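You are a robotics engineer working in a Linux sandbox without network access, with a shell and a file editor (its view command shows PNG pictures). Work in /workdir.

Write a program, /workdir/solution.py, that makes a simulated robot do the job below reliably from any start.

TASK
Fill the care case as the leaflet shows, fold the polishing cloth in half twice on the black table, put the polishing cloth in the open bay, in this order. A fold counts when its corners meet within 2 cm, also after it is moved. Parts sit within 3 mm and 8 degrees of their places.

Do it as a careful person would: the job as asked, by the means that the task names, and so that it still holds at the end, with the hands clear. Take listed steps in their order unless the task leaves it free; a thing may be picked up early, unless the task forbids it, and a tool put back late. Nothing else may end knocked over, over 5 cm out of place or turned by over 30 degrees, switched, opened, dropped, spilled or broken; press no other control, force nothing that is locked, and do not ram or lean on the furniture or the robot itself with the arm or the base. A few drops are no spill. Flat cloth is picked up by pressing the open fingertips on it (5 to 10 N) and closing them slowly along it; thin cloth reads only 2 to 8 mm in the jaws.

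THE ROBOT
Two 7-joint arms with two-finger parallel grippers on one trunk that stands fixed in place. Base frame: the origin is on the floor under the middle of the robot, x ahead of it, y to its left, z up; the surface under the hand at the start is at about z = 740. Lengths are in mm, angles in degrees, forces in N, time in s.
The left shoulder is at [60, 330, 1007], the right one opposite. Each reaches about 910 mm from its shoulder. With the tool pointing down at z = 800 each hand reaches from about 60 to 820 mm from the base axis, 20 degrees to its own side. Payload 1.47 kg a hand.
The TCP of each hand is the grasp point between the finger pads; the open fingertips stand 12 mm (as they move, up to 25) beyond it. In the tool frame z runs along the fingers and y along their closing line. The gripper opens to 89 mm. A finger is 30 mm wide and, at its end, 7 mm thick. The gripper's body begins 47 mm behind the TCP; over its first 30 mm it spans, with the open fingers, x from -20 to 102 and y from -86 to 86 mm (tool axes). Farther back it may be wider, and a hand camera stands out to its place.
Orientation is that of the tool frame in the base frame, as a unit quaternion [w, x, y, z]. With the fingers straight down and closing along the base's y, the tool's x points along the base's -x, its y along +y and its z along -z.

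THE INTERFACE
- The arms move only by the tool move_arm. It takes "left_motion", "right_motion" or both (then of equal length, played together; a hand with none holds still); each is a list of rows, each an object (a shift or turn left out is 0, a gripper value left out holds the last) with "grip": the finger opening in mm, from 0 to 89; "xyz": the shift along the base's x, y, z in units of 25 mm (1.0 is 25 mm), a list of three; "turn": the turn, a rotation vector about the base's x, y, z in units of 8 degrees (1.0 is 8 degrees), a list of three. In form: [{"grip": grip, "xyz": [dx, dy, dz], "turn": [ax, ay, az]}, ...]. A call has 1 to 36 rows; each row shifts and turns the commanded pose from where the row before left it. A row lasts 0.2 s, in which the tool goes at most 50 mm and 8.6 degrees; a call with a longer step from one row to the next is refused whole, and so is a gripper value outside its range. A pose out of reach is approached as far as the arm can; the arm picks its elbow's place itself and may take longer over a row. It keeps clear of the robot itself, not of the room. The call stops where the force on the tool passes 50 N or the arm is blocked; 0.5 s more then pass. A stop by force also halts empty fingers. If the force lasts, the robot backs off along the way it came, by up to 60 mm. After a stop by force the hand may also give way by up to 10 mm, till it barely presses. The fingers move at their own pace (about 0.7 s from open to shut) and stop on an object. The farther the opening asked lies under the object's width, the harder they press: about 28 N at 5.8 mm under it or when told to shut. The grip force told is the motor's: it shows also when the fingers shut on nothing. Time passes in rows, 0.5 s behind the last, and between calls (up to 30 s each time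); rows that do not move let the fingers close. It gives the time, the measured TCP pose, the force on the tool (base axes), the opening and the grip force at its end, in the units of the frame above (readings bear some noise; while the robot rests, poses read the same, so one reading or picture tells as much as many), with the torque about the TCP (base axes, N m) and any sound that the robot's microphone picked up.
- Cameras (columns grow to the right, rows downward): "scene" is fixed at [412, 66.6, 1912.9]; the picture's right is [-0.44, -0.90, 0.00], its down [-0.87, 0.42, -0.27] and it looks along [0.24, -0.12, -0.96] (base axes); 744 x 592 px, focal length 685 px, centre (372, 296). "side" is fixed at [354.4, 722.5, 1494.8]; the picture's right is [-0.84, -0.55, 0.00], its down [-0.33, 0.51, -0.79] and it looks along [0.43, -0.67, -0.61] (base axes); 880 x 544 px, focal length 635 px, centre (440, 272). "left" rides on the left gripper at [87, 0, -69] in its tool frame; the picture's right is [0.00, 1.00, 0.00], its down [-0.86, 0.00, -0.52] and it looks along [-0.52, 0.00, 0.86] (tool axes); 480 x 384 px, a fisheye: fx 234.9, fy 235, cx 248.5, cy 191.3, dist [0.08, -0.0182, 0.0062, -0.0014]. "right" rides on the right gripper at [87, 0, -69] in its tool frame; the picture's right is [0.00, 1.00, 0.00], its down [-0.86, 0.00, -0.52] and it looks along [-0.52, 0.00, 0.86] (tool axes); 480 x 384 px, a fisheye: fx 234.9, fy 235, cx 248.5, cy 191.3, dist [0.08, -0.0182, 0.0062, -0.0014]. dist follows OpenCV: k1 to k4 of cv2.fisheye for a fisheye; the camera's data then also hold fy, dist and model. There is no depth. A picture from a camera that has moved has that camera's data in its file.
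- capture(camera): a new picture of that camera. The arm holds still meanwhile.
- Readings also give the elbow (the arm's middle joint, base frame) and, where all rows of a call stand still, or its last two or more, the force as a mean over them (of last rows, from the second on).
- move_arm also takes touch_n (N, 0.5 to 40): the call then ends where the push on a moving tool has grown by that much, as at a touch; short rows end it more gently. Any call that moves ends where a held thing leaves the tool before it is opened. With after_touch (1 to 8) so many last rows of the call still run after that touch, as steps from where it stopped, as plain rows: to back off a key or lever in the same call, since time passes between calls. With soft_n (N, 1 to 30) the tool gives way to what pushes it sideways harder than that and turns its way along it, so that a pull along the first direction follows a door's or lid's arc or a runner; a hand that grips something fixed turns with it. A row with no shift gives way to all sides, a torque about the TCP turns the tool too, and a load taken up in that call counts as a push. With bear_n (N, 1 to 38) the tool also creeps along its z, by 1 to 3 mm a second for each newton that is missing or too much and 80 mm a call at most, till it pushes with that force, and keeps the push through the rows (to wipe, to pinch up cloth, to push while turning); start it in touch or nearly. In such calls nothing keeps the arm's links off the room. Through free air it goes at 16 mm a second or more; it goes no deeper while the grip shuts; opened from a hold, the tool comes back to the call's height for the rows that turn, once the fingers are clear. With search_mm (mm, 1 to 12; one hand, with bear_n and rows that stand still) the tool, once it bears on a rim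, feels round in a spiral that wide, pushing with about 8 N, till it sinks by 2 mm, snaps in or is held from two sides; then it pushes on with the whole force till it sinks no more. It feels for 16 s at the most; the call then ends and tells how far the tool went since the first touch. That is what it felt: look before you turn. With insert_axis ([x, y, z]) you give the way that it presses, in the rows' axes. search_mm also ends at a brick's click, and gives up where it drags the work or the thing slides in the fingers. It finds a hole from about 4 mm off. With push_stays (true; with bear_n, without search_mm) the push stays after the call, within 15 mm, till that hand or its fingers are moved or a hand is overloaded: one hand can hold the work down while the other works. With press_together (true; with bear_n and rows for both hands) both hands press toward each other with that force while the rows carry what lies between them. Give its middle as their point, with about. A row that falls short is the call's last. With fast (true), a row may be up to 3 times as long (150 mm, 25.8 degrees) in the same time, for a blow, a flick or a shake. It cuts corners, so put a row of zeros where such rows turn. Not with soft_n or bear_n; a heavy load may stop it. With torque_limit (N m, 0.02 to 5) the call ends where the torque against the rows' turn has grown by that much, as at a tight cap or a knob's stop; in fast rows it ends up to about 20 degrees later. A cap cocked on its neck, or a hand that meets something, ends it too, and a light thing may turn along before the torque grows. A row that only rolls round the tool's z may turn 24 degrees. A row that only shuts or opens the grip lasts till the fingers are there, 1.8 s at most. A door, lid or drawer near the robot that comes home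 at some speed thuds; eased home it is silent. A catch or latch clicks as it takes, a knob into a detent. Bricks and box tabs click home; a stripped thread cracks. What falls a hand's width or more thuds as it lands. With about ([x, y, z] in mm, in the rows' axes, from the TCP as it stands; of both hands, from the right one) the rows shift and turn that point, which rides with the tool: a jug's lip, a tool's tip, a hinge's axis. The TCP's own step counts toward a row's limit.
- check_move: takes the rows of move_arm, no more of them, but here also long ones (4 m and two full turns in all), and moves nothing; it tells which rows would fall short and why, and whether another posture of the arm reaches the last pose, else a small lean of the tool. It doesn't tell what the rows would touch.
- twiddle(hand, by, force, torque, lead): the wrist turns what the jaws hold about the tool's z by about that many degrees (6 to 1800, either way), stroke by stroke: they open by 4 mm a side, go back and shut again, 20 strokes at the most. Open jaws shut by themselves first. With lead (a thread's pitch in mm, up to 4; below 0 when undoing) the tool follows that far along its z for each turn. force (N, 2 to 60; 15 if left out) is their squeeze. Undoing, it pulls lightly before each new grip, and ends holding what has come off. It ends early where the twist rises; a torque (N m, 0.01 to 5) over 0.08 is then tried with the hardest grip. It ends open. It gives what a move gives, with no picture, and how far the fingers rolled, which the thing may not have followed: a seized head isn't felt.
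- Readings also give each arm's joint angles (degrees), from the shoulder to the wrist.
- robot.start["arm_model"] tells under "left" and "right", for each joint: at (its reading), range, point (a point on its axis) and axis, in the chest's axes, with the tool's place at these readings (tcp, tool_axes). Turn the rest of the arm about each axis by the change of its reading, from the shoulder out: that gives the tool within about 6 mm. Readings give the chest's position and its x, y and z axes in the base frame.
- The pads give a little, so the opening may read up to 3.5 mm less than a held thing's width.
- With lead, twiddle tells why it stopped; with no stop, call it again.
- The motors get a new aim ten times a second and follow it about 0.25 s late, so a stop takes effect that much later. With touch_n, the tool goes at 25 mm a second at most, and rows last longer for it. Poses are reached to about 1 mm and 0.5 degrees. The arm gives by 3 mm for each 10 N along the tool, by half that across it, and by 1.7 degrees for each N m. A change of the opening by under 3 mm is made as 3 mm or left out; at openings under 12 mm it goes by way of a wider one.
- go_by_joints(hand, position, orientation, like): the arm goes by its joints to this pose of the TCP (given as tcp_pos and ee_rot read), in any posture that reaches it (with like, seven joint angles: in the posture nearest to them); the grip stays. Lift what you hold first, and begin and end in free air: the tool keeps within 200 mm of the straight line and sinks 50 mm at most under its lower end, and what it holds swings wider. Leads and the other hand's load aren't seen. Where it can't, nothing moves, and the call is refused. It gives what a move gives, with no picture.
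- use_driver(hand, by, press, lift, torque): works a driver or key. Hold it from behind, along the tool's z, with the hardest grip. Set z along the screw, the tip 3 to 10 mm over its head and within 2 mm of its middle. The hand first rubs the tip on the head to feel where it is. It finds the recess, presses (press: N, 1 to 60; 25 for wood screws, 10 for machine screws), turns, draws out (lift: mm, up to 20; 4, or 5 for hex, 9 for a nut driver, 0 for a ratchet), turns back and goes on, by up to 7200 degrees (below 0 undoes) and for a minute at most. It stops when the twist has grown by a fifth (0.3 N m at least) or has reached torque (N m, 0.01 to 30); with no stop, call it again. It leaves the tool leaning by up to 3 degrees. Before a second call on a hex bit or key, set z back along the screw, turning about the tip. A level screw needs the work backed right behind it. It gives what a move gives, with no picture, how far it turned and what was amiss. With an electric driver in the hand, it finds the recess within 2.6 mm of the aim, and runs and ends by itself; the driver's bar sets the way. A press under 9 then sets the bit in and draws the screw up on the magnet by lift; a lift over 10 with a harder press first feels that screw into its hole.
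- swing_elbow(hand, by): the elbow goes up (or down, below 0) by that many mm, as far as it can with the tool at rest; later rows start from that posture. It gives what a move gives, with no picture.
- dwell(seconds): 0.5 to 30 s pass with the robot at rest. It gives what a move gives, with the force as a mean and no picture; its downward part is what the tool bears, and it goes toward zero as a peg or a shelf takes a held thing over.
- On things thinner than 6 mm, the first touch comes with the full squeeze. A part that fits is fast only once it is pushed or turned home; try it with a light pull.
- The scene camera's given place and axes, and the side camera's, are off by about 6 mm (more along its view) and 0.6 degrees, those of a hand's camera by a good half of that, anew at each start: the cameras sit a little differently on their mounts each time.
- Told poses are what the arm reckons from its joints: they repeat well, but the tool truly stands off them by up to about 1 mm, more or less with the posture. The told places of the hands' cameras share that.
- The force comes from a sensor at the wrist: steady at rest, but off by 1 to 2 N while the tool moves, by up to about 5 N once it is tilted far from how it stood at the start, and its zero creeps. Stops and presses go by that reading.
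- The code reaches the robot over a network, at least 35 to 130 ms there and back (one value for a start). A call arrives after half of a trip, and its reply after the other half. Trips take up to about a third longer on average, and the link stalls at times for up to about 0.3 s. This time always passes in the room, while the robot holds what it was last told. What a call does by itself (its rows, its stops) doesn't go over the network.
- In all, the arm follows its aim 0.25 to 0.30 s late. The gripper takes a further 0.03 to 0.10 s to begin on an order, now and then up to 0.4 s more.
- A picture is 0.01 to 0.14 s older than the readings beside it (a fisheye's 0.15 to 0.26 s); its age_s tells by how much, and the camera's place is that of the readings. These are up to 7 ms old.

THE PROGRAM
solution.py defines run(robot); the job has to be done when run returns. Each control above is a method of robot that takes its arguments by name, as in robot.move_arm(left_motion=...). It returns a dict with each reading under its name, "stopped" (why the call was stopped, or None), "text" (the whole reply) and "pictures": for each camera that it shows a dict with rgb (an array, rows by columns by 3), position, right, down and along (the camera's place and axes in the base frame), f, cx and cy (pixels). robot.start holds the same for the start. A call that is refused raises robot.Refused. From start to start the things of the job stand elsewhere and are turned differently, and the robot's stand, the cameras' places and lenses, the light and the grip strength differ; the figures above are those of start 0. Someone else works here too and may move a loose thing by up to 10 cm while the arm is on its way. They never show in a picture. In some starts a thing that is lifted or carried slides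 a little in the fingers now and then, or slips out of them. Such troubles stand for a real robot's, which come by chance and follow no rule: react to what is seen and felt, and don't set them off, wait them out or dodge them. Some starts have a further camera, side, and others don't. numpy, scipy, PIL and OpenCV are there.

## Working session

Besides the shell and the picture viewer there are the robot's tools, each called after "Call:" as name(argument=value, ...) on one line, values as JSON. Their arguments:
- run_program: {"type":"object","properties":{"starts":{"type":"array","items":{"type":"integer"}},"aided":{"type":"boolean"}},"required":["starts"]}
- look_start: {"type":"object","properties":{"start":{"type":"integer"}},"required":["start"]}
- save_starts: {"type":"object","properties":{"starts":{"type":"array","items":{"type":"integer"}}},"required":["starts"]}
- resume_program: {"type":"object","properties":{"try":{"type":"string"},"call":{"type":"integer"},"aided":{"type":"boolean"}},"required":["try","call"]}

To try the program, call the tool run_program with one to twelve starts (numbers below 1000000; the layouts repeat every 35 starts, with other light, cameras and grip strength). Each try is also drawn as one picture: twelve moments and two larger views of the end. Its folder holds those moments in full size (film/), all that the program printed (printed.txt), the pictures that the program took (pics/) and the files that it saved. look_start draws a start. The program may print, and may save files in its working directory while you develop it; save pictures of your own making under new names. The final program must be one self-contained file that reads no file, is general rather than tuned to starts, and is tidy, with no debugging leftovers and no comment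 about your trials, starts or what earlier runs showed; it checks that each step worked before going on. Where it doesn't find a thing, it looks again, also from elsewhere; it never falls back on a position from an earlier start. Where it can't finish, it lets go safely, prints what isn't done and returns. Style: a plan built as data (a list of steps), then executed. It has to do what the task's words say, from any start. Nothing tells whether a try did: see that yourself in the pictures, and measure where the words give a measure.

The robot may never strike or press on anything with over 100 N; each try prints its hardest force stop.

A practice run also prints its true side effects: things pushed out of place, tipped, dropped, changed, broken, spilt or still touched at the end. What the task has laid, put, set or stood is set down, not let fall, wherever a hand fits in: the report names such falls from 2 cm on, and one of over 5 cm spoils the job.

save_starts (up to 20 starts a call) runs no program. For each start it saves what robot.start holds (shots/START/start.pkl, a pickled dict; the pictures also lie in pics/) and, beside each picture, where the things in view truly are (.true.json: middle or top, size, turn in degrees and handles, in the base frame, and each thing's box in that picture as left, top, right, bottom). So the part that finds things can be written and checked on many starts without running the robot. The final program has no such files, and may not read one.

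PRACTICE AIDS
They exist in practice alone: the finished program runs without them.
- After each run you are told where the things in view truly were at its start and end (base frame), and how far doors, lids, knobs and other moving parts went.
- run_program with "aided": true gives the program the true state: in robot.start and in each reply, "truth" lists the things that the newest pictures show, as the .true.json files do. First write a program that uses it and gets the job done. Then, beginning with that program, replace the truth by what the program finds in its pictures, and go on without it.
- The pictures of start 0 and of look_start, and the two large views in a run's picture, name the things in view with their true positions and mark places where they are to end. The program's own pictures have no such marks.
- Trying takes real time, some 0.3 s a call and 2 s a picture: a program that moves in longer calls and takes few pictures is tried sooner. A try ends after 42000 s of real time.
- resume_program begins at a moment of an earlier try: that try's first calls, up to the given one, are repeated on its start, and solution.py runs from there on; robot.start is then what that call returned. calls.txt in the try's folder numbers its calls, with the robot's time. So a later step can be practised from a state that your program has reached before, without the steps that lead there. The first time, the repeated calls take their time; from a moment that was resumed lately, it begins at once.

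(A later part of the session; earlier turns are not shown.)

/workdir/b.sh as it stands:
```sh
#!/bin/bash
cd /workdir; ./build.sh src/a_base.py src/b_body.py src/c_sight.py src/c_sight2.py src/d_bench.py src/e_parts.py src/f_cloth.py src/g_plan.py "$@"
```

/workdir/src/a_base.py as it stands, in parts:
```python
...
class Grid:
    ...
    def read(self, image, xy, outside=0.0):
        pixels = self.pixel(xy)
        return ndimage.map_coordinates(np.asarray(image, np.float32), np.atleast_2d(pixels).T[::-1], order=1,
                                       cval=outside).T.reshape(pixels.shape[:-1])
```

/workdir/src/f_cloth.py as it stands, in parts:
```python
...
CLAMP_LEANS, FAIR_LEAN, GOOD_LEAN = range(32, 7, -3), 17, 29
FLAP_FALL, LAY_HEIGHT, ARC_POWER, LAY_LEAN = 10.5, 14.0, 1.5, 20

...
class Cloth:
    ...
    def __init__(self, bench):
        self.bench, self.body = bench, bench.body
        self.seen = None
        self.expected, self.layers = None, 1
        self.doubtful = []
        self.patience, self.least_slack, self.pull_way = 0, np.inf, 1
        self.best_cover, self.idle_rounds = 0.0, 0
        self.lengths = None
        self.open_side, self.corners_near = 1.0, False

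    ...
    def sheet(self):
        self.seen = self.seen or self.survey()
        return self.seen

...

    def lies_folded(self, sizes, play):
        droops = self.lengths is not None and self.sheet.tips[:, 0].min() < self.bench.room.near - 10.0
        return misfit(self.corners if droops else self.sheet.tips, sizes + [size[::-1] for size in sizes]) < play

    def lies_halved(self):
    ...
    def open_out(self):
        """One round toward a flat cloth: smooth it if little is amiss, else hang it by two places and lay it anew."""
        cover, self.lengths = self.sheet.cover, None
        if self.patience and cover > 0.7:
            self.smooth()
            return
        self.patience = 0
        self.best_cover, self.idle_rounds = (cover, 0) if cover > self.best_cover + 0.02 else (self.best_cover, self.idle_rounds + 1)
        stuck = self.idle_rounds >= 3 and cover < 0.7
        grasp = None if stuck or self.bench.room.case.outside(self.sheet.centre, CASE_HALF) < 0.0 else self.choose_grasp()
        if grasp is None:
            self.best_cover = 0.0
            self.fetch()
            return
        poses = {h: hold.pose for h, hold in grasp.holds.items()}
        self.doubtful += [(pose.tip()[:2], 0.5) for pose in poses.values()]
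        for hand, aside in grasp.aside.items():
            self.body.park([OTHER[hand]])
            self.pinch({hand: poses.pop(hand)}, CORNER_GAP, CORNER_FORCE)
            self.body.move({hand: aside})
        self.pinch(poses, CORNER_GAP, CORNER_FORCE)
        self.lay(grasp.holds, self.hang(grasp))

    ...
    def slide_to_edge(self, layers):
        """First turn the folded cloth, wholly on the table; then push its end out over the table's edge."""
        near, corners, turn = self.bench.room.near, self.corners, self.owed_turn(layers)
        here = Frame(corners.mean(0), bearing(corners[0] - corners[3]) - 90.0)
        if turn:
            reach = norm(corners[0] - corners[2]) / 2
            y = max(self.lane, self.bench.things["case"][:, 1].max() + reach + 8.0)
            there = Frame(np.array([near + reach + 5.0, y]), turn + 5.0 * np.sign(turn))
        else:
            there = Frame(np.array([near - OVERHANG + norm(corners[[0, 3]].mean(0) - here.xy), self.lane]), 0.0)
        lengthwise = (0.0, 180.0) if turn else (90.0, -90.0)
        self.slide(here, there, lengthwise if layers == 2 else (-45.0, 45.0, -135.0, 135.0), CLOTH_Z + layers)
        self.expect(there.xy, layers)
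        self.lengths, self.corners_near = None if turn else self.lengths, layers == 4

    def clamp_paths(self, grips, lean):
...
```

```bash
cd /workdir; cat src/e_parts.py
```

```text
# ---------------------------------------------------------------- the parts

STEEP_PITCHES = [0, 8, -8, 16, -16, 24, -24, 30, -30, 36, -36]
ALL_PITCHES = STEEP_PITCHES + [sign * pitch for pitch in (44, 52, 60, 70, 90, 115, 128, 136, 144, 152, 165, 180) for sign in (1, -1)]
LETTING_GO, SEATED, CAUGHT = 5.0, 2.6, 16.0
TILTS = (0.0, 90.0, 180.0)
# Where a part is tried when it stands on its pocket's rim: along the fingers' width and along their closing line.
PROBES = sorted((2.2 * (i * heading(0.0) + j * heading(60.0)) for i, j in itertools.product(range(-4, 5), repeat=2)),
                key=lambda probe: norm(probe * [0.7, 1.0]))[1:21]
SPIRAL = [radius * heading(45.0 * i) for i, radius in enumerate([*np.linspace(0.0, 3.8, 7), *[3.8] * 9, 2.0, 0.0, 0.0, 0.0])]


@dataclass(frozen=True)
class Grip:
    """A way to hold a part: the angle from its downward axis to the fingers, and whether by the ends of its length."""
    part: Part
    pitch: float
    by_ends: bool = False

    @property
    def from_above(self):
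        return abs(self.pitch) < 45.0

    @property
    def width(self):
        if self.from_above and not self.by_ends:
            return 2.0 * next(band[3] for band in self.part.bands if band[1] > self.part.grip_height + 2.0)
        return 2.0 * self.part.half[0 if self.by_ends else 1]

    def poses(self, placement, yaw_near):
        """The hand's poses all round the part at which its closing line is about level."""
        part = self.part
        spins = np.arange(0.0, 360.0, 180.0 if part.long else 15.0) + 90.0 * self.by_ends
        spot = placement.to_room([0.0, 0.0, part.grip_height - part.height / 2 if self.from_above else 1.0])
        depth = (0.0 if self.from_above else min(6.0, part.half[1] - 9.0)) - tip_length(self.width)
        for spin in spins:
            rot = placement.rot * Rotation.from_euler("xyz", [180.0, self.pitch, spin], degrees=True)
            _, closing, finger = rot.as_matrix().T
            if abs(closing[2]) < (0.45 if part.long else 0.2) and finger[2] < -0.3:
                yield Pose.of(spot + depth * finger, rot, yaw_near)


@dataclass(frozen=True)
class Stance:
    """A hand's pose at a part, how far its fingers open there, and how far it must stay above that pose."""
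    cost: float
    pose: Pose
    gap: float
    short: float
    placement: Placement


@dataclass(frozen=True)
class Transfer:
    hand: str
    grip: Grip
    pick: Stance
    put: Stance
    into_case: bool


class Kit:
    """Finds the parts and brings them into their pockets."""

    def __init__(self, bench):
        self.bench, self.body = bench, bench.body
        self.places = {}
        self.upset = set()
        self.doubts = []
        self.heap = np.zeros((0, 3))
        self.lost_at = None
        self.holding = None
        self.misses, self.pressed = 0, False

    # -- looking

    def note(self, part, placement):
        self.places[part] = placement
        self.bench.things[part] = placement.to_room(part.skin)

    def forget(self, part, xy):
        """From now on the part may be anywhere about this place, and may have fallen over."""
        self.places.pop(part, None)
        self.bench.things.pop(part, None)
        self.upset.add(part)
        self.lost_at = xy[:2]

    def scan(self, view, wanted=None):
        """Note the parts that a picture shows upright, and the wanted one however it lies."""
        bench, room, sight = self.bench, self.bench.room, Sight(view)
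        near = view.dist is not None
        grid = Grid(view.pos, 330.0, 4.0) if near else room.grid(4.0)
        tilts = {part: TILTS if part is wanted else (0.0,) for part in bench.missing
                 if part is wanted or part not in self.upset}
        for part, find in spot_parts(sight, room, tilts, {p: p.seated(room.case) for p in bench.seated}, grid).items():
            before = self.places.get(part)
            doubted = any(p is part and norm(pos[:2] - find.placement.pos[:2]) < 30.0 for p, pos in self.doubts)
            if before is None:
                trusted = find.likeness > (0.7 if doubted else LEAST_LIKENESS)
            else:
                trusted = near and not doubted and find.likeness > SURE_LIKENESS and norm(before.pos - view.pos) < 420.0
            if trusted:
                self.note(part, find.placement)
        return sight

    def views_of_table(self):
        """Pictures from the scene camera and from the hands, first of where a part was lost."""
        body, room = self.body, self.bench.room
        spots = [(np.array([room.near + ahead, room.left - aside]), 400.0) for aside in range(210, 1200, 290)
                 for ahead in (130.0, 340.0)]
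        if self.lost_at is not None:
            spots = [(self.lost_at, 330.0)] + sorted(spots, key=lambda spot: norm(spot[0] - self.lost_at))
        for i, (xy, distance) in enumerate(spots):
            if i == (self.lost_at is not None):
                yield self.bench.overlook()
            hand = "left" if xy[1] > 0.0 else "right"
            pose = body.viewpoint(hand, at(xy, TABLE_Z), distance)
            if body.spans(hand, pose) and self.bench.clearance(pose, OPEN) > 10.0:
                body.park([OTHER[hand]])
                yield body.look_from(hand, pose)

    def take_stock(self):
        """Find the heap of cloth and the parts, before anything is carried past them."""
        for i, view in enumerate(itertools.islice(self.views_of_table(), 7)):
            self.scan(view)
            if i == 0:
                self.heap = heap_points(find_cloth(view, self.bench.room, TABLE_Z + 12.0, 3.0)[0])
            if i >= 2 and len(self.places) == len(self.bench.missing):
                break

    def search(self, part):
        for view in self.views_of_table():
            self.scan(view, part if part in self.upset else None)
            if part in self.places:
                return
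        self.doubts = []
        self.upset.add(part)
        raise Trouble(f"the {part.name} is nowhere to be seen")

    def measure(self, hand, part, hovers):
        """Look closely from two poses. Returns whether the part is there and now known well enough to be taken."""
        room, sights = self.bench.room, []
        for pose in hovers:
            expected = self.places[part]
            self.bench.fly(hand, pose, OPEN, rest=1)
            sights.append(self.scan(self.body.look(hand)))
            if norm(self.places[part].pos - expected.pos) > 25.0:
                return False
        xy = self.places[part].pos[:2]
        upright = [find_near(sight, room, part, 0.0, xy, 20.0) for sight in sights]
        if (part not in self.upset and self.on_bare_table(xy) and min(find.likeness for find in upright) > LEAST_LIKENESS
                and norm(upright[0].placement.pos - upright[1].placement.pos) < 16.0):
            self.note(part, cross_bearings(sights, part, [find.placement for find in upright]))
            return True
        find = self.examine(part, sights, xy)
        if find.likeness < LEAST_LIKENESS:
            self.give_up_place(part)
        if find.likeness > LEAST_LIKENESS * (1.0 if self.on_bare_table(xy) else 0.4):
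            self.note(part, find.placement)
        return part in self.places

    def examine(self, part, sights, xy):
        """How a part lies that may have fallen over or onto something."""
        fits = [fit_level(sights, part, find_near(sight, self.bench.room, part, tilt, xy, 30.0).placement)
                for sight in sights for tilt in TILTS]
        fits.sort(key=lambda find: -find.score * (1.05 if find.placement.tilt < 1.0 else 1.0))
        if self.on_bare_table(fits[0].placement.pos):
            return fits[0]
        return triangulate(sights, part, [find.placement for find in fits])

    def give_up_place(self, part):
        self.doubts.append((part, self.places[part].pos))
        self.forget(part, self.places[part].pos)

    def on_bare_table(self, xy):
        return self.bench.room.case.outside(xy, CASE_HALF) > 10.0 and self.off_heap(xy) > 5.0

    def off_heap(self, xy):
        return np.linalg.norm(self.heap[:, :2] - xy[..., None, :2], axis=-1).min(-1, initial=999.0)

    # -- planning

    def stance(self, hand, grip, placement, taking):
        """The least awkward pose for taking or for leaving a part, or None."""
        body, bench, part = self.body, self.bench, grip.part
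        out = body.outward(hand, placement.pos)
        support = bench.room.support(placement.pos[:2], part)
        sunk = support == FLOOR_Z and bench.room.case.to_local(placement.pos)[1] > DIVIDER_Y
        options = ([(24.0, 0.0, 0.0), (12.0, 0.0, 2.0), (6.0, 0.0, 4.0), (6.0, 5.0, 7.0)] if taking else
                   [(LETTING_GO, short, short / 3.0) for short in (0.0, 3.0, 6.0, 9.0)[:4 if sunk else 1]])
        found = []
        for pose in grip.poses(placement, out):
            if not (body.reaches(hand, pose) and body.spans(hand, pose.raised(50.0), 2.0)):
                continue
            for wider, short, cost in options:
                gap, low = min(grip.width + wider, OPEN), pose.raised(short)
                room = min(bench.clearance(p, gap, [part]) for p in (low, low.raised(30.0)))
                if room > 1.2 and hand_points(low, grip.width)[:, 2].min() > (INSERT_Z if sunk else support) + 0.8:
                    cost += (norm(pose.lean) / 10.0 + abs(pose.yaw - out) / 70.0 + abs(pose.yaw - body.aim[hand].yaw) / 150.0
                             + max(5.0 - room, 0.0) / 1.5 + max(4.0 - hand_clearance(low, gap, self.heap), 0.0) / 3.0)
                    found.append(Stance(cost, pose, gap, short, placement))
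                    break
        return min(found, key=lambda stance: stance.cost, default=None)

    def free_spots(self, hand, part, near):
        """Places on the bare table, with room all round, that this hand and the right one reach."""
        bench = self.bench
        places = Grid([bench.room.near + 250.0, 0.0], np.array([200.0, 600.0]), 20.0).xy.reshape(-1, 2)
        far = {h: np.linalg.norm(places - self.body.shoulder[h][:2], axis=1) for h in HANDS}
        places = places[bench.room.free(places, 45.0) & (far["right"] > 380.0) & (np.maximum(far["right"], far[hand]) < 675.0)]
        things = np.concatenate([self.heap] + [points[::4] for thing, points in bench.things.items() if thing is not part])
        room = np.minimum(np.linalg.norm(places[:, None] - things[:, :2], axis=-1).min(1), bench.room.inside(places) + 10.0)
        order = np.argsort(np.linalg.norm(places - near[:2], axis=1) + 10.0 * np.maximum(55.0 + part.half[0] - room, 0.0))
        return places[order[room[order] > part.half[0] + 12.0]][:24:8]

    def grips(self, part, pitches):
        return [Grip(part, pitch, by_ends) for pitch in pitches for by_ends in (False, True)[:1 + bool(part.long)]]

    def best_transfer(self, hand, grips, placement, goals, into_case=False):
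        """The least awkward way to take a part from a placement to the first possible one of these goals, or None."""
        best = (np.inf, None)
        for grip in grips:
            if placement.tilt < 5.0 and abs(grip.pitch) / 5.0 > best[0]:
                break
            pick = self.stance(hand, grip, placement, True)
            put = pick and next(filter(None, (self.stance(hand, grip, goal, False) for goal in goals)), None)
            if put and pick.cost + put.cost + 4.0 * grip.by_ends < best[0]:
                best = (pick.cost + put.cost + 4.0 * grip.by_ends, Transfer(hand, grip, pick, put, into_case))
        return best[1]

    def seatings(self, part):
        """The grips with which a part can be brought into its pocket, each with the hand's stance there."""
        seat = part.seated(self.bench.room.case)
        stances = {grip: stance for grip in self.grips(part, STEEP_PITCHES) if (stance := self.stance("right", grip, seat, False))}
        if not stances:
            raise Trouble(f"the hand does not fit at the pocket of the {part.name}")
        return {grip: stance for grip, stance in stances.items() if abs(grip.pitch) <= part.most_pitch} or stances

    def hands_by_distance(self, part):
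        return sorted(HANDS, key=lambda hand: norm(self.places[part].pos - self.body.shoulder[hand]))

    def plan(self, part):
        """A transfer into the pocket; failing that, one to a place from which the part can be seated or righted; or None."""
        now, seating = self.places[part], list(self.seatings(part))
        transfer = self.best_transfer("right", seating, now, [part.seated(self.bench.room.case)], True) if now.tilt < 20.0 else None
        next_grips = {0.0: seating, 90.0: self.grips(part, [-60]), 180.0: self.grips(part, [-152])}
        for tilt, hand in itertools.product(TILTS, self.hands_by_distance(part)):
            if transfer is None and tilt < now.tilt + 45.0:
                goals = (part.resting(xy, TABLE_Z, self.body.outward("right", xy) + turn, tilt)
                         for xy in self.free_spots(hand, part, now.pos)
                         for turn in (range(0, 360, 45) if tilt else range(0, 180, 45) if part.long else [0.0]))
                useful = (goal for goal in goals if any(self.stance("right", grip, goal, True) for grip in next_grips[tilt]))
                transfer = self.best_transfer(hand, self.grips(part, ALL_PITCHES), now, list(itertools.islice(useful, 8)))
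        return transfer

    # -- handling

    def is_seated(self, part):
        return part in self.bench.seated

    def advance(self, part):
        """Bring a part into its pocket, or to a place from which that can be done."""
        hand, transfer = self.close_in(part)
        off = self.places[part].pos - part.seated(self.bench.room.case).pos
        if not self.pressed and norm(off[:2]) < 8.0 and off[2] < 12.0 and self.places[part].tilt < 24.0:
            self.press_home(part, min(self.seatings(part).values(), key=lambda stance: stance.cost).pose)
        elif transfer is None or self.misses >= 3:
            self.shove(hand, part)
        else:
            self.take(transfer)
            self.carry(transfer)
            (self.insert if transfer.into_case else self.set_down)(transfer)

    def hovers(self, hand, part, transfer):
        """Two poses over the part from which the hand's camera sees it at a slant and from different sides."""
        body, middle = self.body, self.places[part].pos
        tip = at(middle, max(self.bench.things[part][:, 2].max() + 25.0, TABLE_Z + 70.0))
        pick = transfer.pick.pose if transfer else body.reaching(hand, tip, body.outward(hand, tip))
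        poses = [body.reaching(hand, tip + [0.0, 0.0, higher], pick.yaw + turn, lean=lean)
                 for lean in (np.zeros(2), pick.lean) for higher in (0.0, 50.0) for turn in range(-120, 121, 40)]
        poses = [p for p in poses if body.reaches(hand, p) and self.bench.clearance(p, OPEN) > 10.0]
        if not poses and not transfer:
            self.give_up_place(part)
            raise Trouble(f"the {part.name} seems to be out of reach")

        def merit(pair):
            first, last = (unit(pose.pos + pose.axes @ CAMERA_AT - middle)[:2] for pose in pair)
            turning = abs(body.aim[hand].yaw - pair[0].yaw) + abs(pair[0].yaw - pair[1].yaw) + abs(pair[1].yaw - pick.yaw)
            awkward = turning + sum(pose.pos[2] + norm(pose.lean) for pose in pair)
            return min(norm(first), norm(last), 0.42) * min(abs(across(unit(first)) @ unit(last)), 0.9) - awkward / 4000.0

        return max(itertools.product(poses or [body.lifted(hand, pick, tip[2] - pick.tip()[2])], repeat=2), key=merit)

    def close_in(self, part):
        """Bring a hand over the part and measure it from there. Returns the hand and its transfer, if there is one."""
        body = self.body
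        for _ in range(6):
            if part not in self.places:
                self.search(part)
            first = self.plan(part)
            hand = first.hand if first else self.hands_by_distance(part)[0]
            if body.is_wound(hand):
                body.park([hand])
            hovers = self.hovers(hand, part, first)
            if hand == "right" or body.aim["right"].pos[1] > -150.0 or not all(
                    body.apart({"left": hover, "right": body.aim["right"]}) for hover in hovers):
                body.park([OTHER[hand]])
            if self.measure(hand, part, hovers):
                transfer = self.plan(part)
                if transfer is None or transfer.hand == hand:
                    return hand, transfer
        raise Trouble(f"the {part.name} is not where it was seen")

    def shove(self, hand, part):
        """Press lightly on a part that can't be taken as it lies, and draw it toward its pocket or toward open ground."""
        body, bench, case = self.body, self.bench, self.bench.room.case
        points, middle = bench.things[part], self.places[part].pos
        top = points[points[:, 2] > points[:, 2].max() - 2.0].mean(0)
        if norm(case.to_room(part.pocket) - middle[:2]) < 20.0:
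            way = case.to_room(part.pocket) - top[:2]
        elif case.outside(middle, CASE_HALF) < 0.0:
            way = case.to_room([0.0, BAY_Y]) - top[:2]
        else:
            way = next(iter(self.free_spots(hand, part, middle)), body.shoulder[hand][:2]) - top[:2]
        shift = at(unit(way) * np.clip(norm(way), 10.0, 34.0), 0.0)
        poses = [body.reaching(hand, top - shift / 4 + [0.0, 0.0, 20.0], body.aim[hand].yaw + turn, lean=lean).raised(-20.0)
                 for lean in (np.zeros(2), *(20.0 * heading(90.0 * i) for i in range(4))) for turn in sorted(range(-180, 181, 30), key=abs)]
        pose = next((p for p in poses if body.reaches(hand, p)
                     and min(bench.clearance(q, 0.0, [part]) for q in (p, p.shifted(shift))) > 1.5), None)
        self.misses, self.pressed = 0, False
        if pose is None:
            self.give_up_place(part)
            raise Trouble(f"no hand gets at the {part.name} where it is")
        bench.fly(hand, pose.raised(20.0), 0.0, rest=2)
        self.forget(part, middle + shift)
        if body.move({hand: pose.raised(-12.0)}, speed=25.0, touch_n=3.0):
            body.press({hand: [pose.shifted(share * shift) for share in [*np.linspace(0.0, 1.0, 12), 1.0, 1.0]]}, [0.0] * 14, 3.0)
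        body.rise([hand], CLEAR_Z)

    def has_hold(self, transfer):
        return -4.6 < self.body.gap(transfer.hand) - transfer.grip.width < 6.0

    def take(self, transfer):
        body, hand, grip, pick = self.body, transfer.hand, transfer.grip, transfer.pick
        above = pick.pose.raised(self.bench.things[grip.part][:, 2].max() + 14.0 - pick.pose.tip(pick.gap)[2])
        self.bench.fly(hand, above, pick.gap)
        body.trim(hand, above)
        self.forget(grip.part, pick.pose.pos)
        self.misses, self.pressed = self.misses + 1, False
        if body.move({hand: pick.pose.raised(pick.short)}, speed=25.0, touch_n=6.0):
            raise Trouble(f"the hand met something on its way down to the {grip.part.name}")
        body.set_grip(hand, [grip.width - 6.0])
        if not self.has_hold(transfer):
            raise Trouble(f"the fingers closed without the {grip.part.name}")
        self.holding, self.misses = transfer, 0

    def carry(self, transfer):
        """Take the part to just above its goal, no higher than the things on the way ask for."""
        body, bench, hand, pick = self.body, self.bench, transfer.hand, transfer.pick
        start, end = body.aim[hand], transfer.put.pose
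        load = (pick.placement.to_room(transfer.grip.part.skin[::5]) - start.pos) @ start.axes
        things = KDTree(np.concatenate([self.heap, *bench.things.values()]))

        def risen(pose, floor):
            return pose.raised(floor - (pose.pos + load @ pose.axes.T)[:, 2].min())

        def clear(pose):
            return (things.query(pose.pos + load @ pose.axes.T)[0].min() > 18.0
                    and bench.clearance(pose, transfer.grip.width) > 3.0)

        shares = np.linspace(0.0, 1.0, 3 + int(max(norm(end.pos - start.pos) / 25.0, abs(end.yaw - start.yaw) / 12.0)))
        for bow in (0.0, 70.0, 140.0):
            way = [start.toward(end, s).shifted([-bow * np.sin(np.pi * s), 0.0, 0.0]) for s in shares]
            floors = np.array([next((z for z in (765.0, 800.0, 828.0, 866.0) if clear(risen(p, z))), np.inf) for p in way])
            if np.isfinite(floors[1:-1]).all():
                break
        floors = ndimage.maximum_filter1d(np.minimum(floors, 866.0), 3)
        floors = np.minimum(np.maximum.accumulate(floors), np.maximum.accumulate(floors[::-1])[::-1])
        way = [body.lifted(hand, pose, risen(pose, floor).pos[2] - pose.pos[2]) for pose, floor in zip(way, floors)]
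        body.move({hand: way[0]}, speed=100.0)
        body.move({hand: way[1:]}, speed=180.0, rest=1)

    def lower(self, hand, pose, above, short=0.0):
        """Lower the held part by touch. Returns how far above the pose the hand has stopped."""
        body = self.body
        body.move({hand: pose.raised(above)}, speed=80.0)
        body.trim(hand, pose.raised(above))
        body.move({hand: pose.raised(short or -5.0)}, speed=25.0, touch_n=4.0)
        return body.measured(hand).pos[2] - pose.pos[2]

    def release(self, transfer):
        body, hand = self.body, transfer.hand
        body.set_grip(hand, [min(transfer.grip.width + LETTING_GO + 8.0 * (not transfer.into_case), OPEN)])
        self.holding = None
        top = transfer.put.placement.to_room(transfer.grip.part.skin)[:, 2].max()
        body.move({hand: body.aim[hand].raised(top + 30.0 - body.aim[hand].tip()[2])}, speed=80.0)

    def set_down(self, transfer):
        high = self.lower(transfer.hand, transfer.put.pose, 20.0)
        self.release(transfer)
        self.note(transfer.grip.part, transfer.put.placement)
        if abs(high) < 4.0 and transfer.put.placement.tilt < 1.0:
            self.upset.discard(transfer.grip.part)

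    def insert(self, transfer):
        """Look at the case once more, lower the part into its pocket, and make sure that it is down."""
        body, bench, part, put = self.body, self.bench, transfer.grip.part, transfer.put
        if not bench.follow_case(body.look("right"), 4.0):
            self.put_aside()
            bench.find_case()
            return
        goal = part.seated(bench.room.case)
        pose = min(transfer.grip.poses(goal, put.pose.yaw), key=lambda p: abs(p.yaw - put.pose.yaw))
        pose = pose.raised(transfer.pick.short)
        high = self.sink(pose, max(put.short - transfer.pick.short, 0.0))
        if high > 12.0:
            raise Trouble(f"the {part.name} does not go into its pocket")
        self.release(transfer)
        self.note(part, goal.nudged(np.array([0.0, 0.0, max(high, 0.0), 0.0, 0.0, 0.0])))
        self.press_home(part, pose)

    def sink(self, pose, short):
        """Lower the held part into its pocket, trying round about while it stands on the rim. Returns its height."""
        body = self.body
        rim = self.lower("right", pose, INSERT_Z - FLOOR_Z + 16.0, short)
        there, high = pose, rim
        for probe in PROBES:
            if high < max(12.0, rim - 7.0):
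                break
            there = pose.shifted(at(probe @ Frame(np.zeros(2), pose.yaw).axes, 0.0))
            body.move({"right": [body.aim["right"].at_height(pose.pos[2] + rim + 2.5), there.raised(rim + 2.5)]},
                      speed=30.0, rest=1)
            body.move({"right": there.raised(short or -5.0)}, speed=20.0, touch_n=5.0)
            high = body.measured("right").pos[2] - pose.pos[2]
        if short + 2.0 < high < max(12.0, rim - 7.0):
            body.move({"right": there.raised(short or -5.0)}, speed=20.0, touch_n=10.0)
        return body.measured("right").pos[2] - pose.pos[2]

    def press_home(self, part, pose):
        """Press on the part in its pocket with shut fingers, a long one at both ends. It is seated once it is felt to be down."""
        bench = self.bench
        self.body.park(["left"])
        for _ in range(3):
            bench.check_case()
            heights = [self.press_on(at(bench.room.case.to_room(np.add(part.pocket, [along, 0.0])), FLOOR_Z + part.height), pose)
                       for along in (-0.65 * part.long, 0.65 * part.long)[:1 + bool(part.long)]]
            if np.abs(heights).max() < SEATED:
                del self.places[part]
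                bench.seated.append(part)
                bench.note_case(bench.room.case)
                self.pressed = False
                return
            if not any(SEATED <= high < CAUGHT for high in heights):
                break
        self.pressed = True
        self.upset.add(part)

    def press_on(self, spot, pose):
        """How far above a spot the fingers are stopped. A part that is caught a little high is then rubbed round."""
        body, top = self.body, Pose.by_tip(spot, pose.yaw, pose.lean)
        top = top.shifted(15.0 * min(norm(pose.lean) / 10.0, 1.0) * np.sign(top.axes[2, 0]) * top.axes[:, 0])
        self.bench.fly("right", top.raised(26.0), 0.0, rest=2)
        body.move({"right": top.raised(-7.0)}, speed=25.0, touch_n=8.0)
        high = body.measured("right").pos[2] - top.pos[2]
        if SEATED <= high < CAUGHT:
            body.press({"right": [top.shifted(at(xy, 0.0)) for xy in SPIRAL]}, [0.0] * len(SPIRAL), 4.0)
        body.move({"right": top.raised(30.0)}, speed=80.0)
        return high

    def put_aside(self):
        """Stand the held part on a free spot of the table."""
        transfer = self.holding
        hand, grip, part = transfer.hand, transfer.grip, transfer.grip.part
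        here = self.body.aim[hand]
        goals = [part.resting(xy, TABLE_Z, bearing(transfer.put.placement.rot.apply([1.0, 0.0, 0.0])),
                              transfer.put.placement.tilt) for xy in self.free_spots(hand, part, transfer.pick.pose.pos)]
        put = next(filter(None, (self.stance(hand, grip, goal, False) for goal in goals)), transfer.pick)
        transfer = replace(transfer, put=put, into_case=False)
        height = CLEAR_Z + 60.0
        self.body.move({hand: [self.body.lifted(hand, p, height - p.tip()[2]) for p in (here, put.pose)]}, speed=180.0)
        self.set_down(transfer)

    def let_go(self):
        """After a trouble: set down a part that is still held, or note where it got lost, and lift the hands."""
        body, transfer = self.body, self.holding
        if transfer and self.has_hold(transfer) and not body.slipped:
            self.put_aside()
        elif transfer:
            self.lost_at, self.doubts = body.aim[transfer.hand].pos[:2], []
        self.holding = None
        for hand in HANDS:
            if body.aim[hand].tip()[2] < CLEAR_Z - 1.0:
                body.set_grip(hand, [min(body.gap(hand) + 12.0, OPEN)])
                body.rise([hand], CLEAR_Z)
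```

```bash
cd /workdir; cp src/f_cloth.py exp/old_cloth8.py
python - <<'E'
import re
p='src/f_cloth.py'; s=open(p).read()
def rep(a,b):
    global s
    assert s.count(a)==1,(a,s.count(a))
    s=s.replace(a,b)
rep("self.open_side, self.corners_near = 1.0, False","self.open_side, self.corners_near, self.slid = 1.0, False, False")
rep('''    def lies_folded(self, sizes, play):
        droops =''','''    def lies_folded(self, sizes, play):
        """A fold that was found good is judged less strictly while the cloth has only been slid since."""
        play += 8.0 * self.slid
        droops =''')
rep('''        self.lengths, self.corners_near = None if turn else self.lengths, layers == 4
''','''        self.lengths, self.corners_near, self.slid = None if turn else self.lengths, layers == 4, True
''')
rep('''        self.lengths = None
        return choice, lean''','''        self.lengths, self.slid = None, False
        return choice, lean''')
rep("cover, self.lengths = self.sheet.cover, None","cover, self.lengths, self.slid = self.sheet.cover, None, False")
rep("FLAP_FALL, LAY_HEIGHT, ARC_POWER, LAY_LEAN = 10.5,","FLAP_FALL, LAY_HEIGHT, ARC_POWER, LAY_LEAN = 12.5,")
open(p,'w').write(s)
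E
cat src/a_base.py src/b_body.py
```

```text
"""Fill the record care case, fold the polishing cloth twice and lay it in the open bay.

Lengths are in mm, angles in degrees, forces in N; places are in the robot's base frame.
"""
import copy
import itertools
from collections.abc import Callable
from dataclasses import dataclass, field, replace
from functools import cached_property, partial

import cv2
import numpy as np
from scipy import ndimage
from scipy.optimize import least_squares
from scipy.spatial import KDTree
from scipy.spatial.transform import Rotation

HANDS = ("left", "right")
OTHER = {"left": "right", "right": "left"}
SIDE = {"left": 1.0, "right": -1.0}
OPEN = 89.0


class Trouble(Exception):
    """A step did not work; the message says what was seen or felt."""


# ---------------------------------------------------------------- geometry

def norm(v):
    return float(np.linalg.norm(v))


def unit(v):
    return np.asarray(v, float) / max(norm(v), 1e-9)


def heading(degrees):
    return np.array([np.cos(np.radians(degrees)), np.sin(np.radians(degrees))])


def bearing(v):
    return float(np.degrees(np.arctan2(v[1], v[0])))


def wrap(degrees, period=360.0):
    return (degrees + period / 2) % period - period / 2


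def across(v):
    return np.array([-v[1], v[0]])


def at(xy, z):
    """Points of the plane, raised to the height z."""
    xy = np.asarray(xy, float)[..., :2]
    return np.concatenate([xy, np.broadcast_to(z, xy.shape[:-1])[..., None]], -1)


def tip_length(gap):
    """How far the fingertips stand beyond the TCP; they swing on a 55 mm link."""
    return -30.0 + float(np.sqrt(55.0 ** 2 - (gap / 2 - 9.0) ** 2))


@dataclass(frozen=True)
class Pose:
    """A TCP place, the bearing of the tool's camera side, and the lean of the fingers.

    The lean is a level vector: the way the fingers point, as long as their angle to the plumb line.
    """
    pos: np.ndarray
    yaw: float
    lean: np.ndarray = field(default_factory=lambda: np.zeros(2))

    @property
    def rot(self):
        upright = Rotation.from_euler("xz", [180.0, self.yaw], degrees=True)
        return Rotation.from_rotvec([self.lean[1], -self.lean[0], 0.0], degrees=True) * upright

    @property
    def axes(self):
        return self.rot.as_matrix()

    @classmethod
    def of(cls, pos, rot, yaw_near):
        finger = rot.apply([0.0, 0.0, 1.0])
        lean = unit(finger[:2]) * np.degrees(np.arccos(np.clip(-finger[2], -1, 1)))
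        upright = Rotation.from_rotvec([-lean[1], lean[0], 0.0], degrees=True) * rot
        yaw = yaw_near + wrap(bearing(upright.apply([1.0, 0.0, 0.0])) - yaw_near)
        return cls(np.array(pos, float), yaw, lean)

    @classmethod
    def by_tip(cls, tip, yaw, lean=(0.0, 0.0), gap=0.0):
        """The pose that puts the middle of the fingertips at tip."""
        pose = cls(np.asarray(tip, float), yaw, np.asarray(lean, float))
        return pose.shifted(-tip_length(gap) * pose.axes[:, 2])

    def tip(self, gap=0.0):
        return self.pos + tip_length(gap) * self.axes[:, 2]

    def shifted(self, by):
        return replace(self, pos=self.pos + by)

    def raised(self, by):
        return self.shifted([0.0, 0.0, by])

    def at_height(self, z):
        return replace(self, pos=at(self.pos, z))

    def toward(self, other, share):
        return Pose(self.pos + share * (other.pos - self.pos), self.yaw + share * (other.yaw - self.yaw),
                    self.lean + share * (other.lean - self.lean))


class View:
    """One picture with its camera."""

    def __init__(self, picture):
        self.rgb = np.asarray(picture["rgb"])
        self.pos = np.array(picture["position"], float)
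        axes = np.array([picture[k] for k in ("right", "down", "along")], float).T
        self.axes = Rotation.from_matrix(axes).as_matrix()
        self.focal = np.array([picture["f"], picture.get("fy", picture["f"])], float)
        self.centre = np.array([picture["cx"], picture["cy"]], float)
        self.dist = np.array(picture["dist"], float) if picture.get("model") == "fisheye" else None

    def remounted(self, fix):
        """The same picture with its camera shifted (mm) and turned (degrees) about its own axes."""
        view = copy.copy(self)
        view.pos = self.pos + self.axes @ fix[:3]
        view.axes = self.axes @ Rotation.from_rotvec(fix[3:], degrees=True).as_matrix()
        return view

    def _bend(self, angle):
        return angle * np.polyval([*self.dist[::-1], 1.0], angle ** 2)

    def project(self, points):
        local = (np.asarray(points, float) - self.pos) @ self.axes
        if self.dist is None:
            return self.centre + self.focal * local[..., :2] / np.maximum(local[..., 2:], 1e-3)
        off = np.maximum(np.linalg.norm(local[..., :2], axis=-1, keepdims=True), 1e-9)
        angle = np.minimum(np.arctan2(off, local[..., 2:]), 1.5)
        return self.centre + self.focal * local[..., :2] / off * self._bend(angle)

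    def open_at(self, pixels):
        """Whether pixels lie in the picture; in a hand's picture, above or between the open fingers."""
        size = np.array(self.rgb.shape[1::-1])
        inside = ((pixels > 4.0) & (pixels < size - 5.0)).all(-1)
        if self.dist is None:
            return inside
        aside, down = np.moveaxis((pixels - self.centre) / self.focal, -1, 0)
        return inside & (down < np.where(np.abs(aside) < 0.28, 0.55, 0.16)) & (np.hypot(aside, down) < 1.17)

    def shows(self, points):
        return self.open_at(self.project(points))

    def rays(self, pixels):
        flat = (np.asarray(pixels, float) - self.centre) / self.focal
        off = np.maximum(np.linalg.norm(flat, axis=-1, keepdims=True), 1e-9)
        if self.dist is None:
            angle = np.arctan(off)
        else:
            angles = np.linspace(0.0, 1.5, 1000)
            angle = np.interp(off, self._bend(angles), angles)
        return np.concatenate([flat / off * np.sin(angle), np.cos(angle)], -1) @ self.axes.T

    def on_level(self, pixels, z):
        rays = self.rays(pixels)
        return self.pos + rays * (z - self.pos[2]) / np.minimum(rays[..., 2:], -1e-3)

    def sample(self, points, image=None):
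        """The picture's values at a grid of points in the room; zero outside the picture."""
        pixels = self.project(points).astype(np.float32)
        return cv2.remap(self.rgb if image is None else image, pixels[..., 0], pixels[..., 1], cv2.INTER_LINEAR)


class Grid:
    """A level raster as seen from above, with x upward and y to the left."""

    def __init__(self, centre, half, cell):
        self.cell = cell
        self.corner = np.asarray(centre, float)[:2] + half
        self.shape = tuple(int(n) for n in np.broadcast_to(half, 2) * 2 / cell)
        self.xy = self.place(np.stack(np.indices(self.shape)[::-1], -1))

    def place(self, pixels):
        return self.corner - np.asarray(pixels, float)[..., ::-1] * self.cell

    def pixel(self, xy):
        return ((self.corner - np.asarray(xy, float)[..., :2]) / self.cell)[..., ::-1]

    def read(self, image, xy, outside=0.0):
        pixels = self.pixel(xy)
        return ndimage.map_coordinates(np.asarray(image, np.float32), np.atleast_2d(pixels).T[::-1], order=1,
                                       cval=outside).T.reshape(pixels.shape[:-1])


# ---------------------------------------------------------------- the robot

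ROW_TIME = 0.2
MOST_ROWS = 36
WRIST_BACK, WRIST_OUT = 247.0, 76.0
ARM_FOLDED, ARM_SPAN = 220.0, 634.0
ROLL_RANGE = 150.0
CAMERA_AT = np.array([87.0, 0.0, -69.0])
USUAL_POSTURE = [10.0, -10.0, -10.0, 125.0, 0.0, 65.0, 0.0]


def hand_boxes(gap):
    """The gripper, its camera and the wrist as boxes in the tool frame: lower and upper corners."""
    tip, inner, link = tip_length(gap), gap / 2, 53.0 + 0.4 * gap
    jaw = [[(-15, inner, tip - 8), (15, inner + 7, tip)],
           [(-15, inner, tip - 42), (15, inner + 13, tip - 8)],
           [(-14, inner, -42), (14, (inner + 21 + link) / 2, tip - 42)],
           [(-14, inner, -75), (14, link, -42)]]
    mirrored = [[(a[0], -b[1], a[2]), (b[0], -a[1], b[2])] for a, b in jaw]
    return np.array(jaw + mirrored + [[(-24, -50, -70), (24, 50, -45)], [(-36, -50, -150), (36, 50, -70)],
                                      [(-56, -17, -125), (-32, 17, -78)], [(70, -16, -102), (111, 16, -62)],
                                      [(36, -10, -135), (90, 10, -85)], [(-46, -46, -300), (46, 46, -150)]], float)


def hand_points(pose, gap):
    """Points all over the hand at this pose."""
    boxes = hand_boxes(gap)
    shares = np.array(list(itertools.product([0.0, 0.5, 1.0], repeat=3)))
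    return pose.pos + (boxes[:, :1] + shares * (boxes[:, 1:] - boxes[:, :1])).reshape(-1, 3) @ pose.axes.T


def hand_clearance(pose, gap, points):
    """How near the hand at this pose comes to any of these points."""
    local = (points - pose.pos) @ pose.axes
    local = local[np.abs(local[:, :2]).max(1) < 150.0]
    boxes = hand_boxes(gap)[:, :, None]
    beyond = np.maximum(boxes[:, 0] - local, local - boxes[:, 1])
    return float((np.linalg.norm(np.maximum(beyond, 0.0), axis=-1) + np.minimum(beyond.max(-1), 0.0)).min(initial=40.0))


class Body:
    """Both arms and the cameras. It keeps track of the commanded poses, as rows are relative."""

    def __init__(self, robot):
        self.robot = robot
        self.now = robot.start
        chest = np.array(self.now["chest position"])
        self.shoulder = {h: chest + robot.start["arm_model"][h]["point"][0] for h in HANDS}
        self.mount = {h: np.zeros(6) for h in HANDS}
        self.aim = {}
        for hand in HANDS:
            roll = SIDE[hand] * self.now[hand + "_joint angles"][6]
            self.aim[hand] = self.measured(hand, self.outward(hand, self.now[hand + "_tcp_pos"]) + roll)

    def measured(self, hand, yaw_near=None):
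        w, x, y, z = self.now[hand + "_ee_rot"]
        yaw_near = self.aim[hand].yaw if yaw_near is None else yaw_near
        return Pose.of(self.now[hand + "_tcp_pos"], Rotation.from_quat([x, y, z, w]), yaw_near)

    def gap(self, hand):
        return self.now[hand + "_finger_gap"]

    @property
    def slipped(self):
        return "left the tool" in (self.now["stopped"] or "")

    def force(self, hand):
        return np.array(self.now[hand + "_force"])

    def outward(self, hand, xy):
        """The bearing from the shoulder to a place; the wrist rolls about equally far to both sides of it."""
        return bearing(np.asarray(xy)[:2] - self.shoulder[hand][:2])

    def stretch(self, hand, pose):
        """How far the wrist is from the shoulder at this pose."""
        finger = pose.axes[:, 2]
        span = pose.pos - WRIST_BACK * finger - self.shoulder[hand]
        along = span @ finger
        return float(np.hypot(along, norm(span - along * finger) - WRIST_OUT))

    def spans(self, hand, pose, spare=0.0):
        return ARM_FOLDED + spare <= self.stretch(hand, pose) <= ARM_SPAN - spare

    def reaches(self, hand, pose):
        """Whether the arm gets there without a joint at its end and without its wrist bending over backward."""
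        out = self.outward(hand, pose.pos)
        most_lean = max(12.0, (norm((pose.pos - self.shoulder[hand])[:2]) - 480.0) / 5.0)
        wrist = pose.pos - WRIST_BACK * pose.axes[:, 2]
        return (abs(pose.yaw - out) <= ROLL_RANGE and pose.lean @ heading(out) <= most_lean
                and SIDE[hand] * wrist[1] > -240.0 and self.spans(hand, pose))

    def _least_lean(self, hand, pose_at):
        poses = (pose_at(lean) for lean in sorted(range(-30, 50), key=abs))
        return next((pose for pose in poses if self.spans(hand, pose, 4.0)), None) or pose_at(40.0)

    def reaching(self, hand, tip, yaw, gap=0.0, lean=(0.0, 0.0)):
        """The pose that brings the fingertips to a place, leaning outward or inward no more than it must."""
        out = heading(self.outward(hand, tip))
        return self._least_lean(hand, lambda more: Pose.by_tip(tip, yaw, lean + more * out, gap))

    def lifted(self, hand, pose, by):
        """The pose with its fingertips higher, leaning further only where the arm is too short for that."""
        if self.spans(hand, pose.raised(by)):
            return pose.raised(by)
        return self.reaching(hand, pose.tip() + [0.0, 0.0, by], pose.yaw, lean=pose.lean)

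    def apart(self, poses, gap=40.0):
        """Whether both hands and forearms have room at these poses."""
        wrists = {h: (p.pos - WRIST_BACK * p.axes[:, 2])[:2] for h, p in poses.items()}
        for hand in HANDS:
            forearm = np.linspace(self.shoulder[hand][:2], wrists[hand] - WRIST_OUT * heading(
                self.outward(hand, wrists[hand])), 30)
            if np.linalg.norm(forearm - wrists[OTHER[hand]], axis=1).min() < 172.0:
                return False
        return hand_clearance(poses["left"], gap, hand_points(poses["right"], gap)) > 8.0

    def could(self, paths):
        """Whether the robot itself reckons that the arms get through these poses from where they stand."""
        reply = self.robot.check_move(**{h + "_motion": [self._row(a, b, None) for a, b in zip([self.aim[h]] + p, p)]
                                         for h, p in paths.items()})
        return "fall short" not in reply["text"]

    def look(self, camera):
        view = View(self.robot.capture(camera=camera)["pictures"][camera])
        return view.remounted(self.mount[camera]) if camera in HANDS else view

    def send(self, rows, **options):
        self.now = self.robot.move_arm(**{hand + "_motion": r for hand, r in rows.items()}, **options)
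        return self.now["stopped"]

    def set_grip(self, hands, openings, **options):
        """Work the fingers through a list of openings, one to a row, while the arms stand."""
        hands = [hands] if isinstance(hands, str) else hands
        return self.send({h: [{"grip": float(g)} for g in np.atleast_1d(openings)] for h in hands}, **options)

    def _spaced(self, paths, speed):
        """Cut paths of equally many poses into rows, with a soft start and a soft end."""
        turn_rate = max(speed, 240.0) / 240.0 * 7.8
        legs = [max(max(norm(b.pos - a.pos) / (speed * ROW_TIME), 1e-3,
                        np.hypot(b.yaw - a.yaw, norm(b.lean - a.lean)) / turn_rate)
                    for a, b in pairs) for pairs in zip(*(itertools.pairwise(p) for p in paths.values()))]
        marks = np.concatenate([[0.0], np.cumsum(legs)])
        soft_in, soft_out = ([0.5], [0.5, 0.15]) if speed > 80.0 else ([], [])
        steps = soft_in + [1.0] * max(int(np.ceil(marks[-1] - sum(soft_in + soft_out))), int(speed <= 80.0)) + soft_out
        places = np.interp(np.cumsum(steps) / sum(steps) * marks[-1], marks, np.arange(len(marks)))
        whole = np.minimum(places.astype(int), len(legs) - 1)
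        return {hand: [path[0]] + [path[i].toward(path[i + 1], place - i) for i, place in zip(whole, places)]
                for hand, path in paths.items()}

    def move(self, paths, speed=240.0, grip=None, rest=0, **options):
        """Take one or both hands through their poses. Returns whether a touch ended the move."""
        paths = {h: [self.aim[h]] + (p if isinstance(p, list) else [p]) for h, p in paths.items()}
        poses = {h: p[1:] + [p[-1]] * rest for h, p in self._spaced(paths, speed).items()}
        count = len(next(iter(poses.values())))
        return any(self._play({h: p[first:first + MOST_ROWS] for h, p in poses.items()}, [grip] * MOST_ROWS,
                              **options, **({"fast": True} if speed > 240.0 else {}))
                   for first in range(0, count, MOST_ROWS))

    def press(self, poses, grips, force):
        """Play one pose and one opening to a row while the fingertips bear on what is under them."""
        self._play({h: [self.aim[h]] * 4 + [q.shifted(self.aim[h].pos - p[0].pos) for q in p] for h, p in poses.items()},
                   [grips[0]] * 4 + list(grips), bear_n=force)

    def work(self, poses, grips):
        """Play one pose and one opening to a row."""
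        self._play(poses, list(grips))

    def _play(self, poses, grips, **options):
        stopped = self.send({h: [self._row(a, b, g) for a, b, g in zip([self.aim[h]] + p, p, grips)]
                             for h, p in poses.items()}, **options)
        touched = "as was asked" in (stopped or "")
        short = "out of reach" in self.now["text"] and max(self._off(h, p[-1]) for h, p in poses.items()) > 6.0
        for hand, path in poses.items():
            begin, end = self.aim[hand], path[-1]
            actual = self.measured(hand, min(path, key=lambda pose: self._off(hand, pose)).yaw)
            if touched:
                line = end.pos - begin.pos
                self.aim[hand] = begin.toward(end, (actual.pos - begin.pos) @ line / max(line @ line, 1e-6))
            elif stopped or short:
                self.aim[hand] = actual
            elif "bear_n" in options:
                finger = end.axes[:, 2]
                self.aim[hand] = end.shifted(((actual.pos - end.pos) @ finger + 0.3 * options["bear_n"]) * finger)
            else:
                free = norm(self.force(hand)) < 3.0
                self.aim[hand] = actual if free and self._off(hand, end) > 3.5 else end
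        if short or (stopped and not touched):
            raise Trouble(stopped or "an arm fell short of its aim")
        return touched

    def _off(self, hand, pose):
        actual = self.measured(hand)
        return max(norm(actual.pos - pose.pos), 2.0 * np.degrees((actual.rot * pose.rot.inv()).magnitude()))

    @staticmethod
    def _row(a, b, grip):
        row = {"xyz": ((b.pos - a.pos) / 25.0).tolist(),
               "turn": ((b.rot * a.rot.inv()).as_rotvec(degrees=True) / 8.0).tolist()}
        return row if grip is None else {**row, "grip": float(grip)}

    def trim(self, hand, pose, within=0.6):
        """Take out what is left between the measured pose and the wanted one."""
        for _ in range(2):
            if self._off(hand, pose) < within:
                break
            self.send({hand: [self._row(self.measured(hand), pose, None), {}]})
        self.aim[hand] = pose

    def rise(self, hands, height):
        """Lift the fingertips straight up to a height, where they are below it."""
        lifts = {h: height - self.aim[h].tip()[2] for h in hands}
        if max(lifts.values()) > 1.0:
            self.move({h: self.lifted(h, self.aim[h], max(by, 0.0)) for h, by in lifts.items()})

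    def park(self, hands=HANDS):
        """Take the hands out to the sides, where they hide nothing, with the arms in their usual posture."""
        rests = {h: Pose(np.array([330.0, SIDE[h] * 570.0, 980.0]), SIDE[h] * 30.0) for h in hands}
        away = {h: p for h, p in rests.items() if self._off(h, p) > 5.0}
        if away:
            self.rise(away, 900.0)
            self.move(away)
        for hand in filter(self.is_wound, hands):
            self.unwind(hand, rests[hand])

    def is_wound(self, hand):
        """Whether the arm has drifted far from its usual posture."""
        joints = self.now[hand + "_joint angles"]
        return joints[5] < 10.0 or abs(joints[2]) > 40.0 or abs(joints[4]) > 25.0

    def unwind(self, hand, pose):
        """Go to a pose by the joints, into the usual posture."""
        x, y, z, w = pose.rot.as_quat()
        try:
            self.now = self.robot.go_by_joints(hand=hand, position=pose.pos.tolist(), orientation=[w, x, y, z],
                                               like=USUAL_POSTURE)
        except self.robot.Refused:
            return
        self.aim[hand] = self.measured(hand, pose.yaw)

    def viewpoint(self, hand, target, distance, yaw=None):
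        """A pose from which the hand's camera has the target midway between the fingertips and the picture's top."""
        out = self.outward(hand, target)
        sight = np.array([-np.sin(np.radians(15.0)), 0.0, np.cos(np.radians(15.0))])
        yaw, plumb = (out, 15.0) if yaw is None else (yaw, 0.0)

        def pose_at(lean):
            pose = Pose(np.asarray(target, float), yaw, (plumb + lean) * heading(out))
            return pose.shifted(-pose.axes @ (distance * sight + CAMERA_AT))

        return self._least_lean(hand, pose_at)

    def look_from(self, hand, pose):
        self.rise([hand], min(pose.tip()[2], 880.0))
        self.move({hand: pose}, grip=OPEN, rest=int(self._off(hand, pose) > 5.0))
        return self.look(hand)
```

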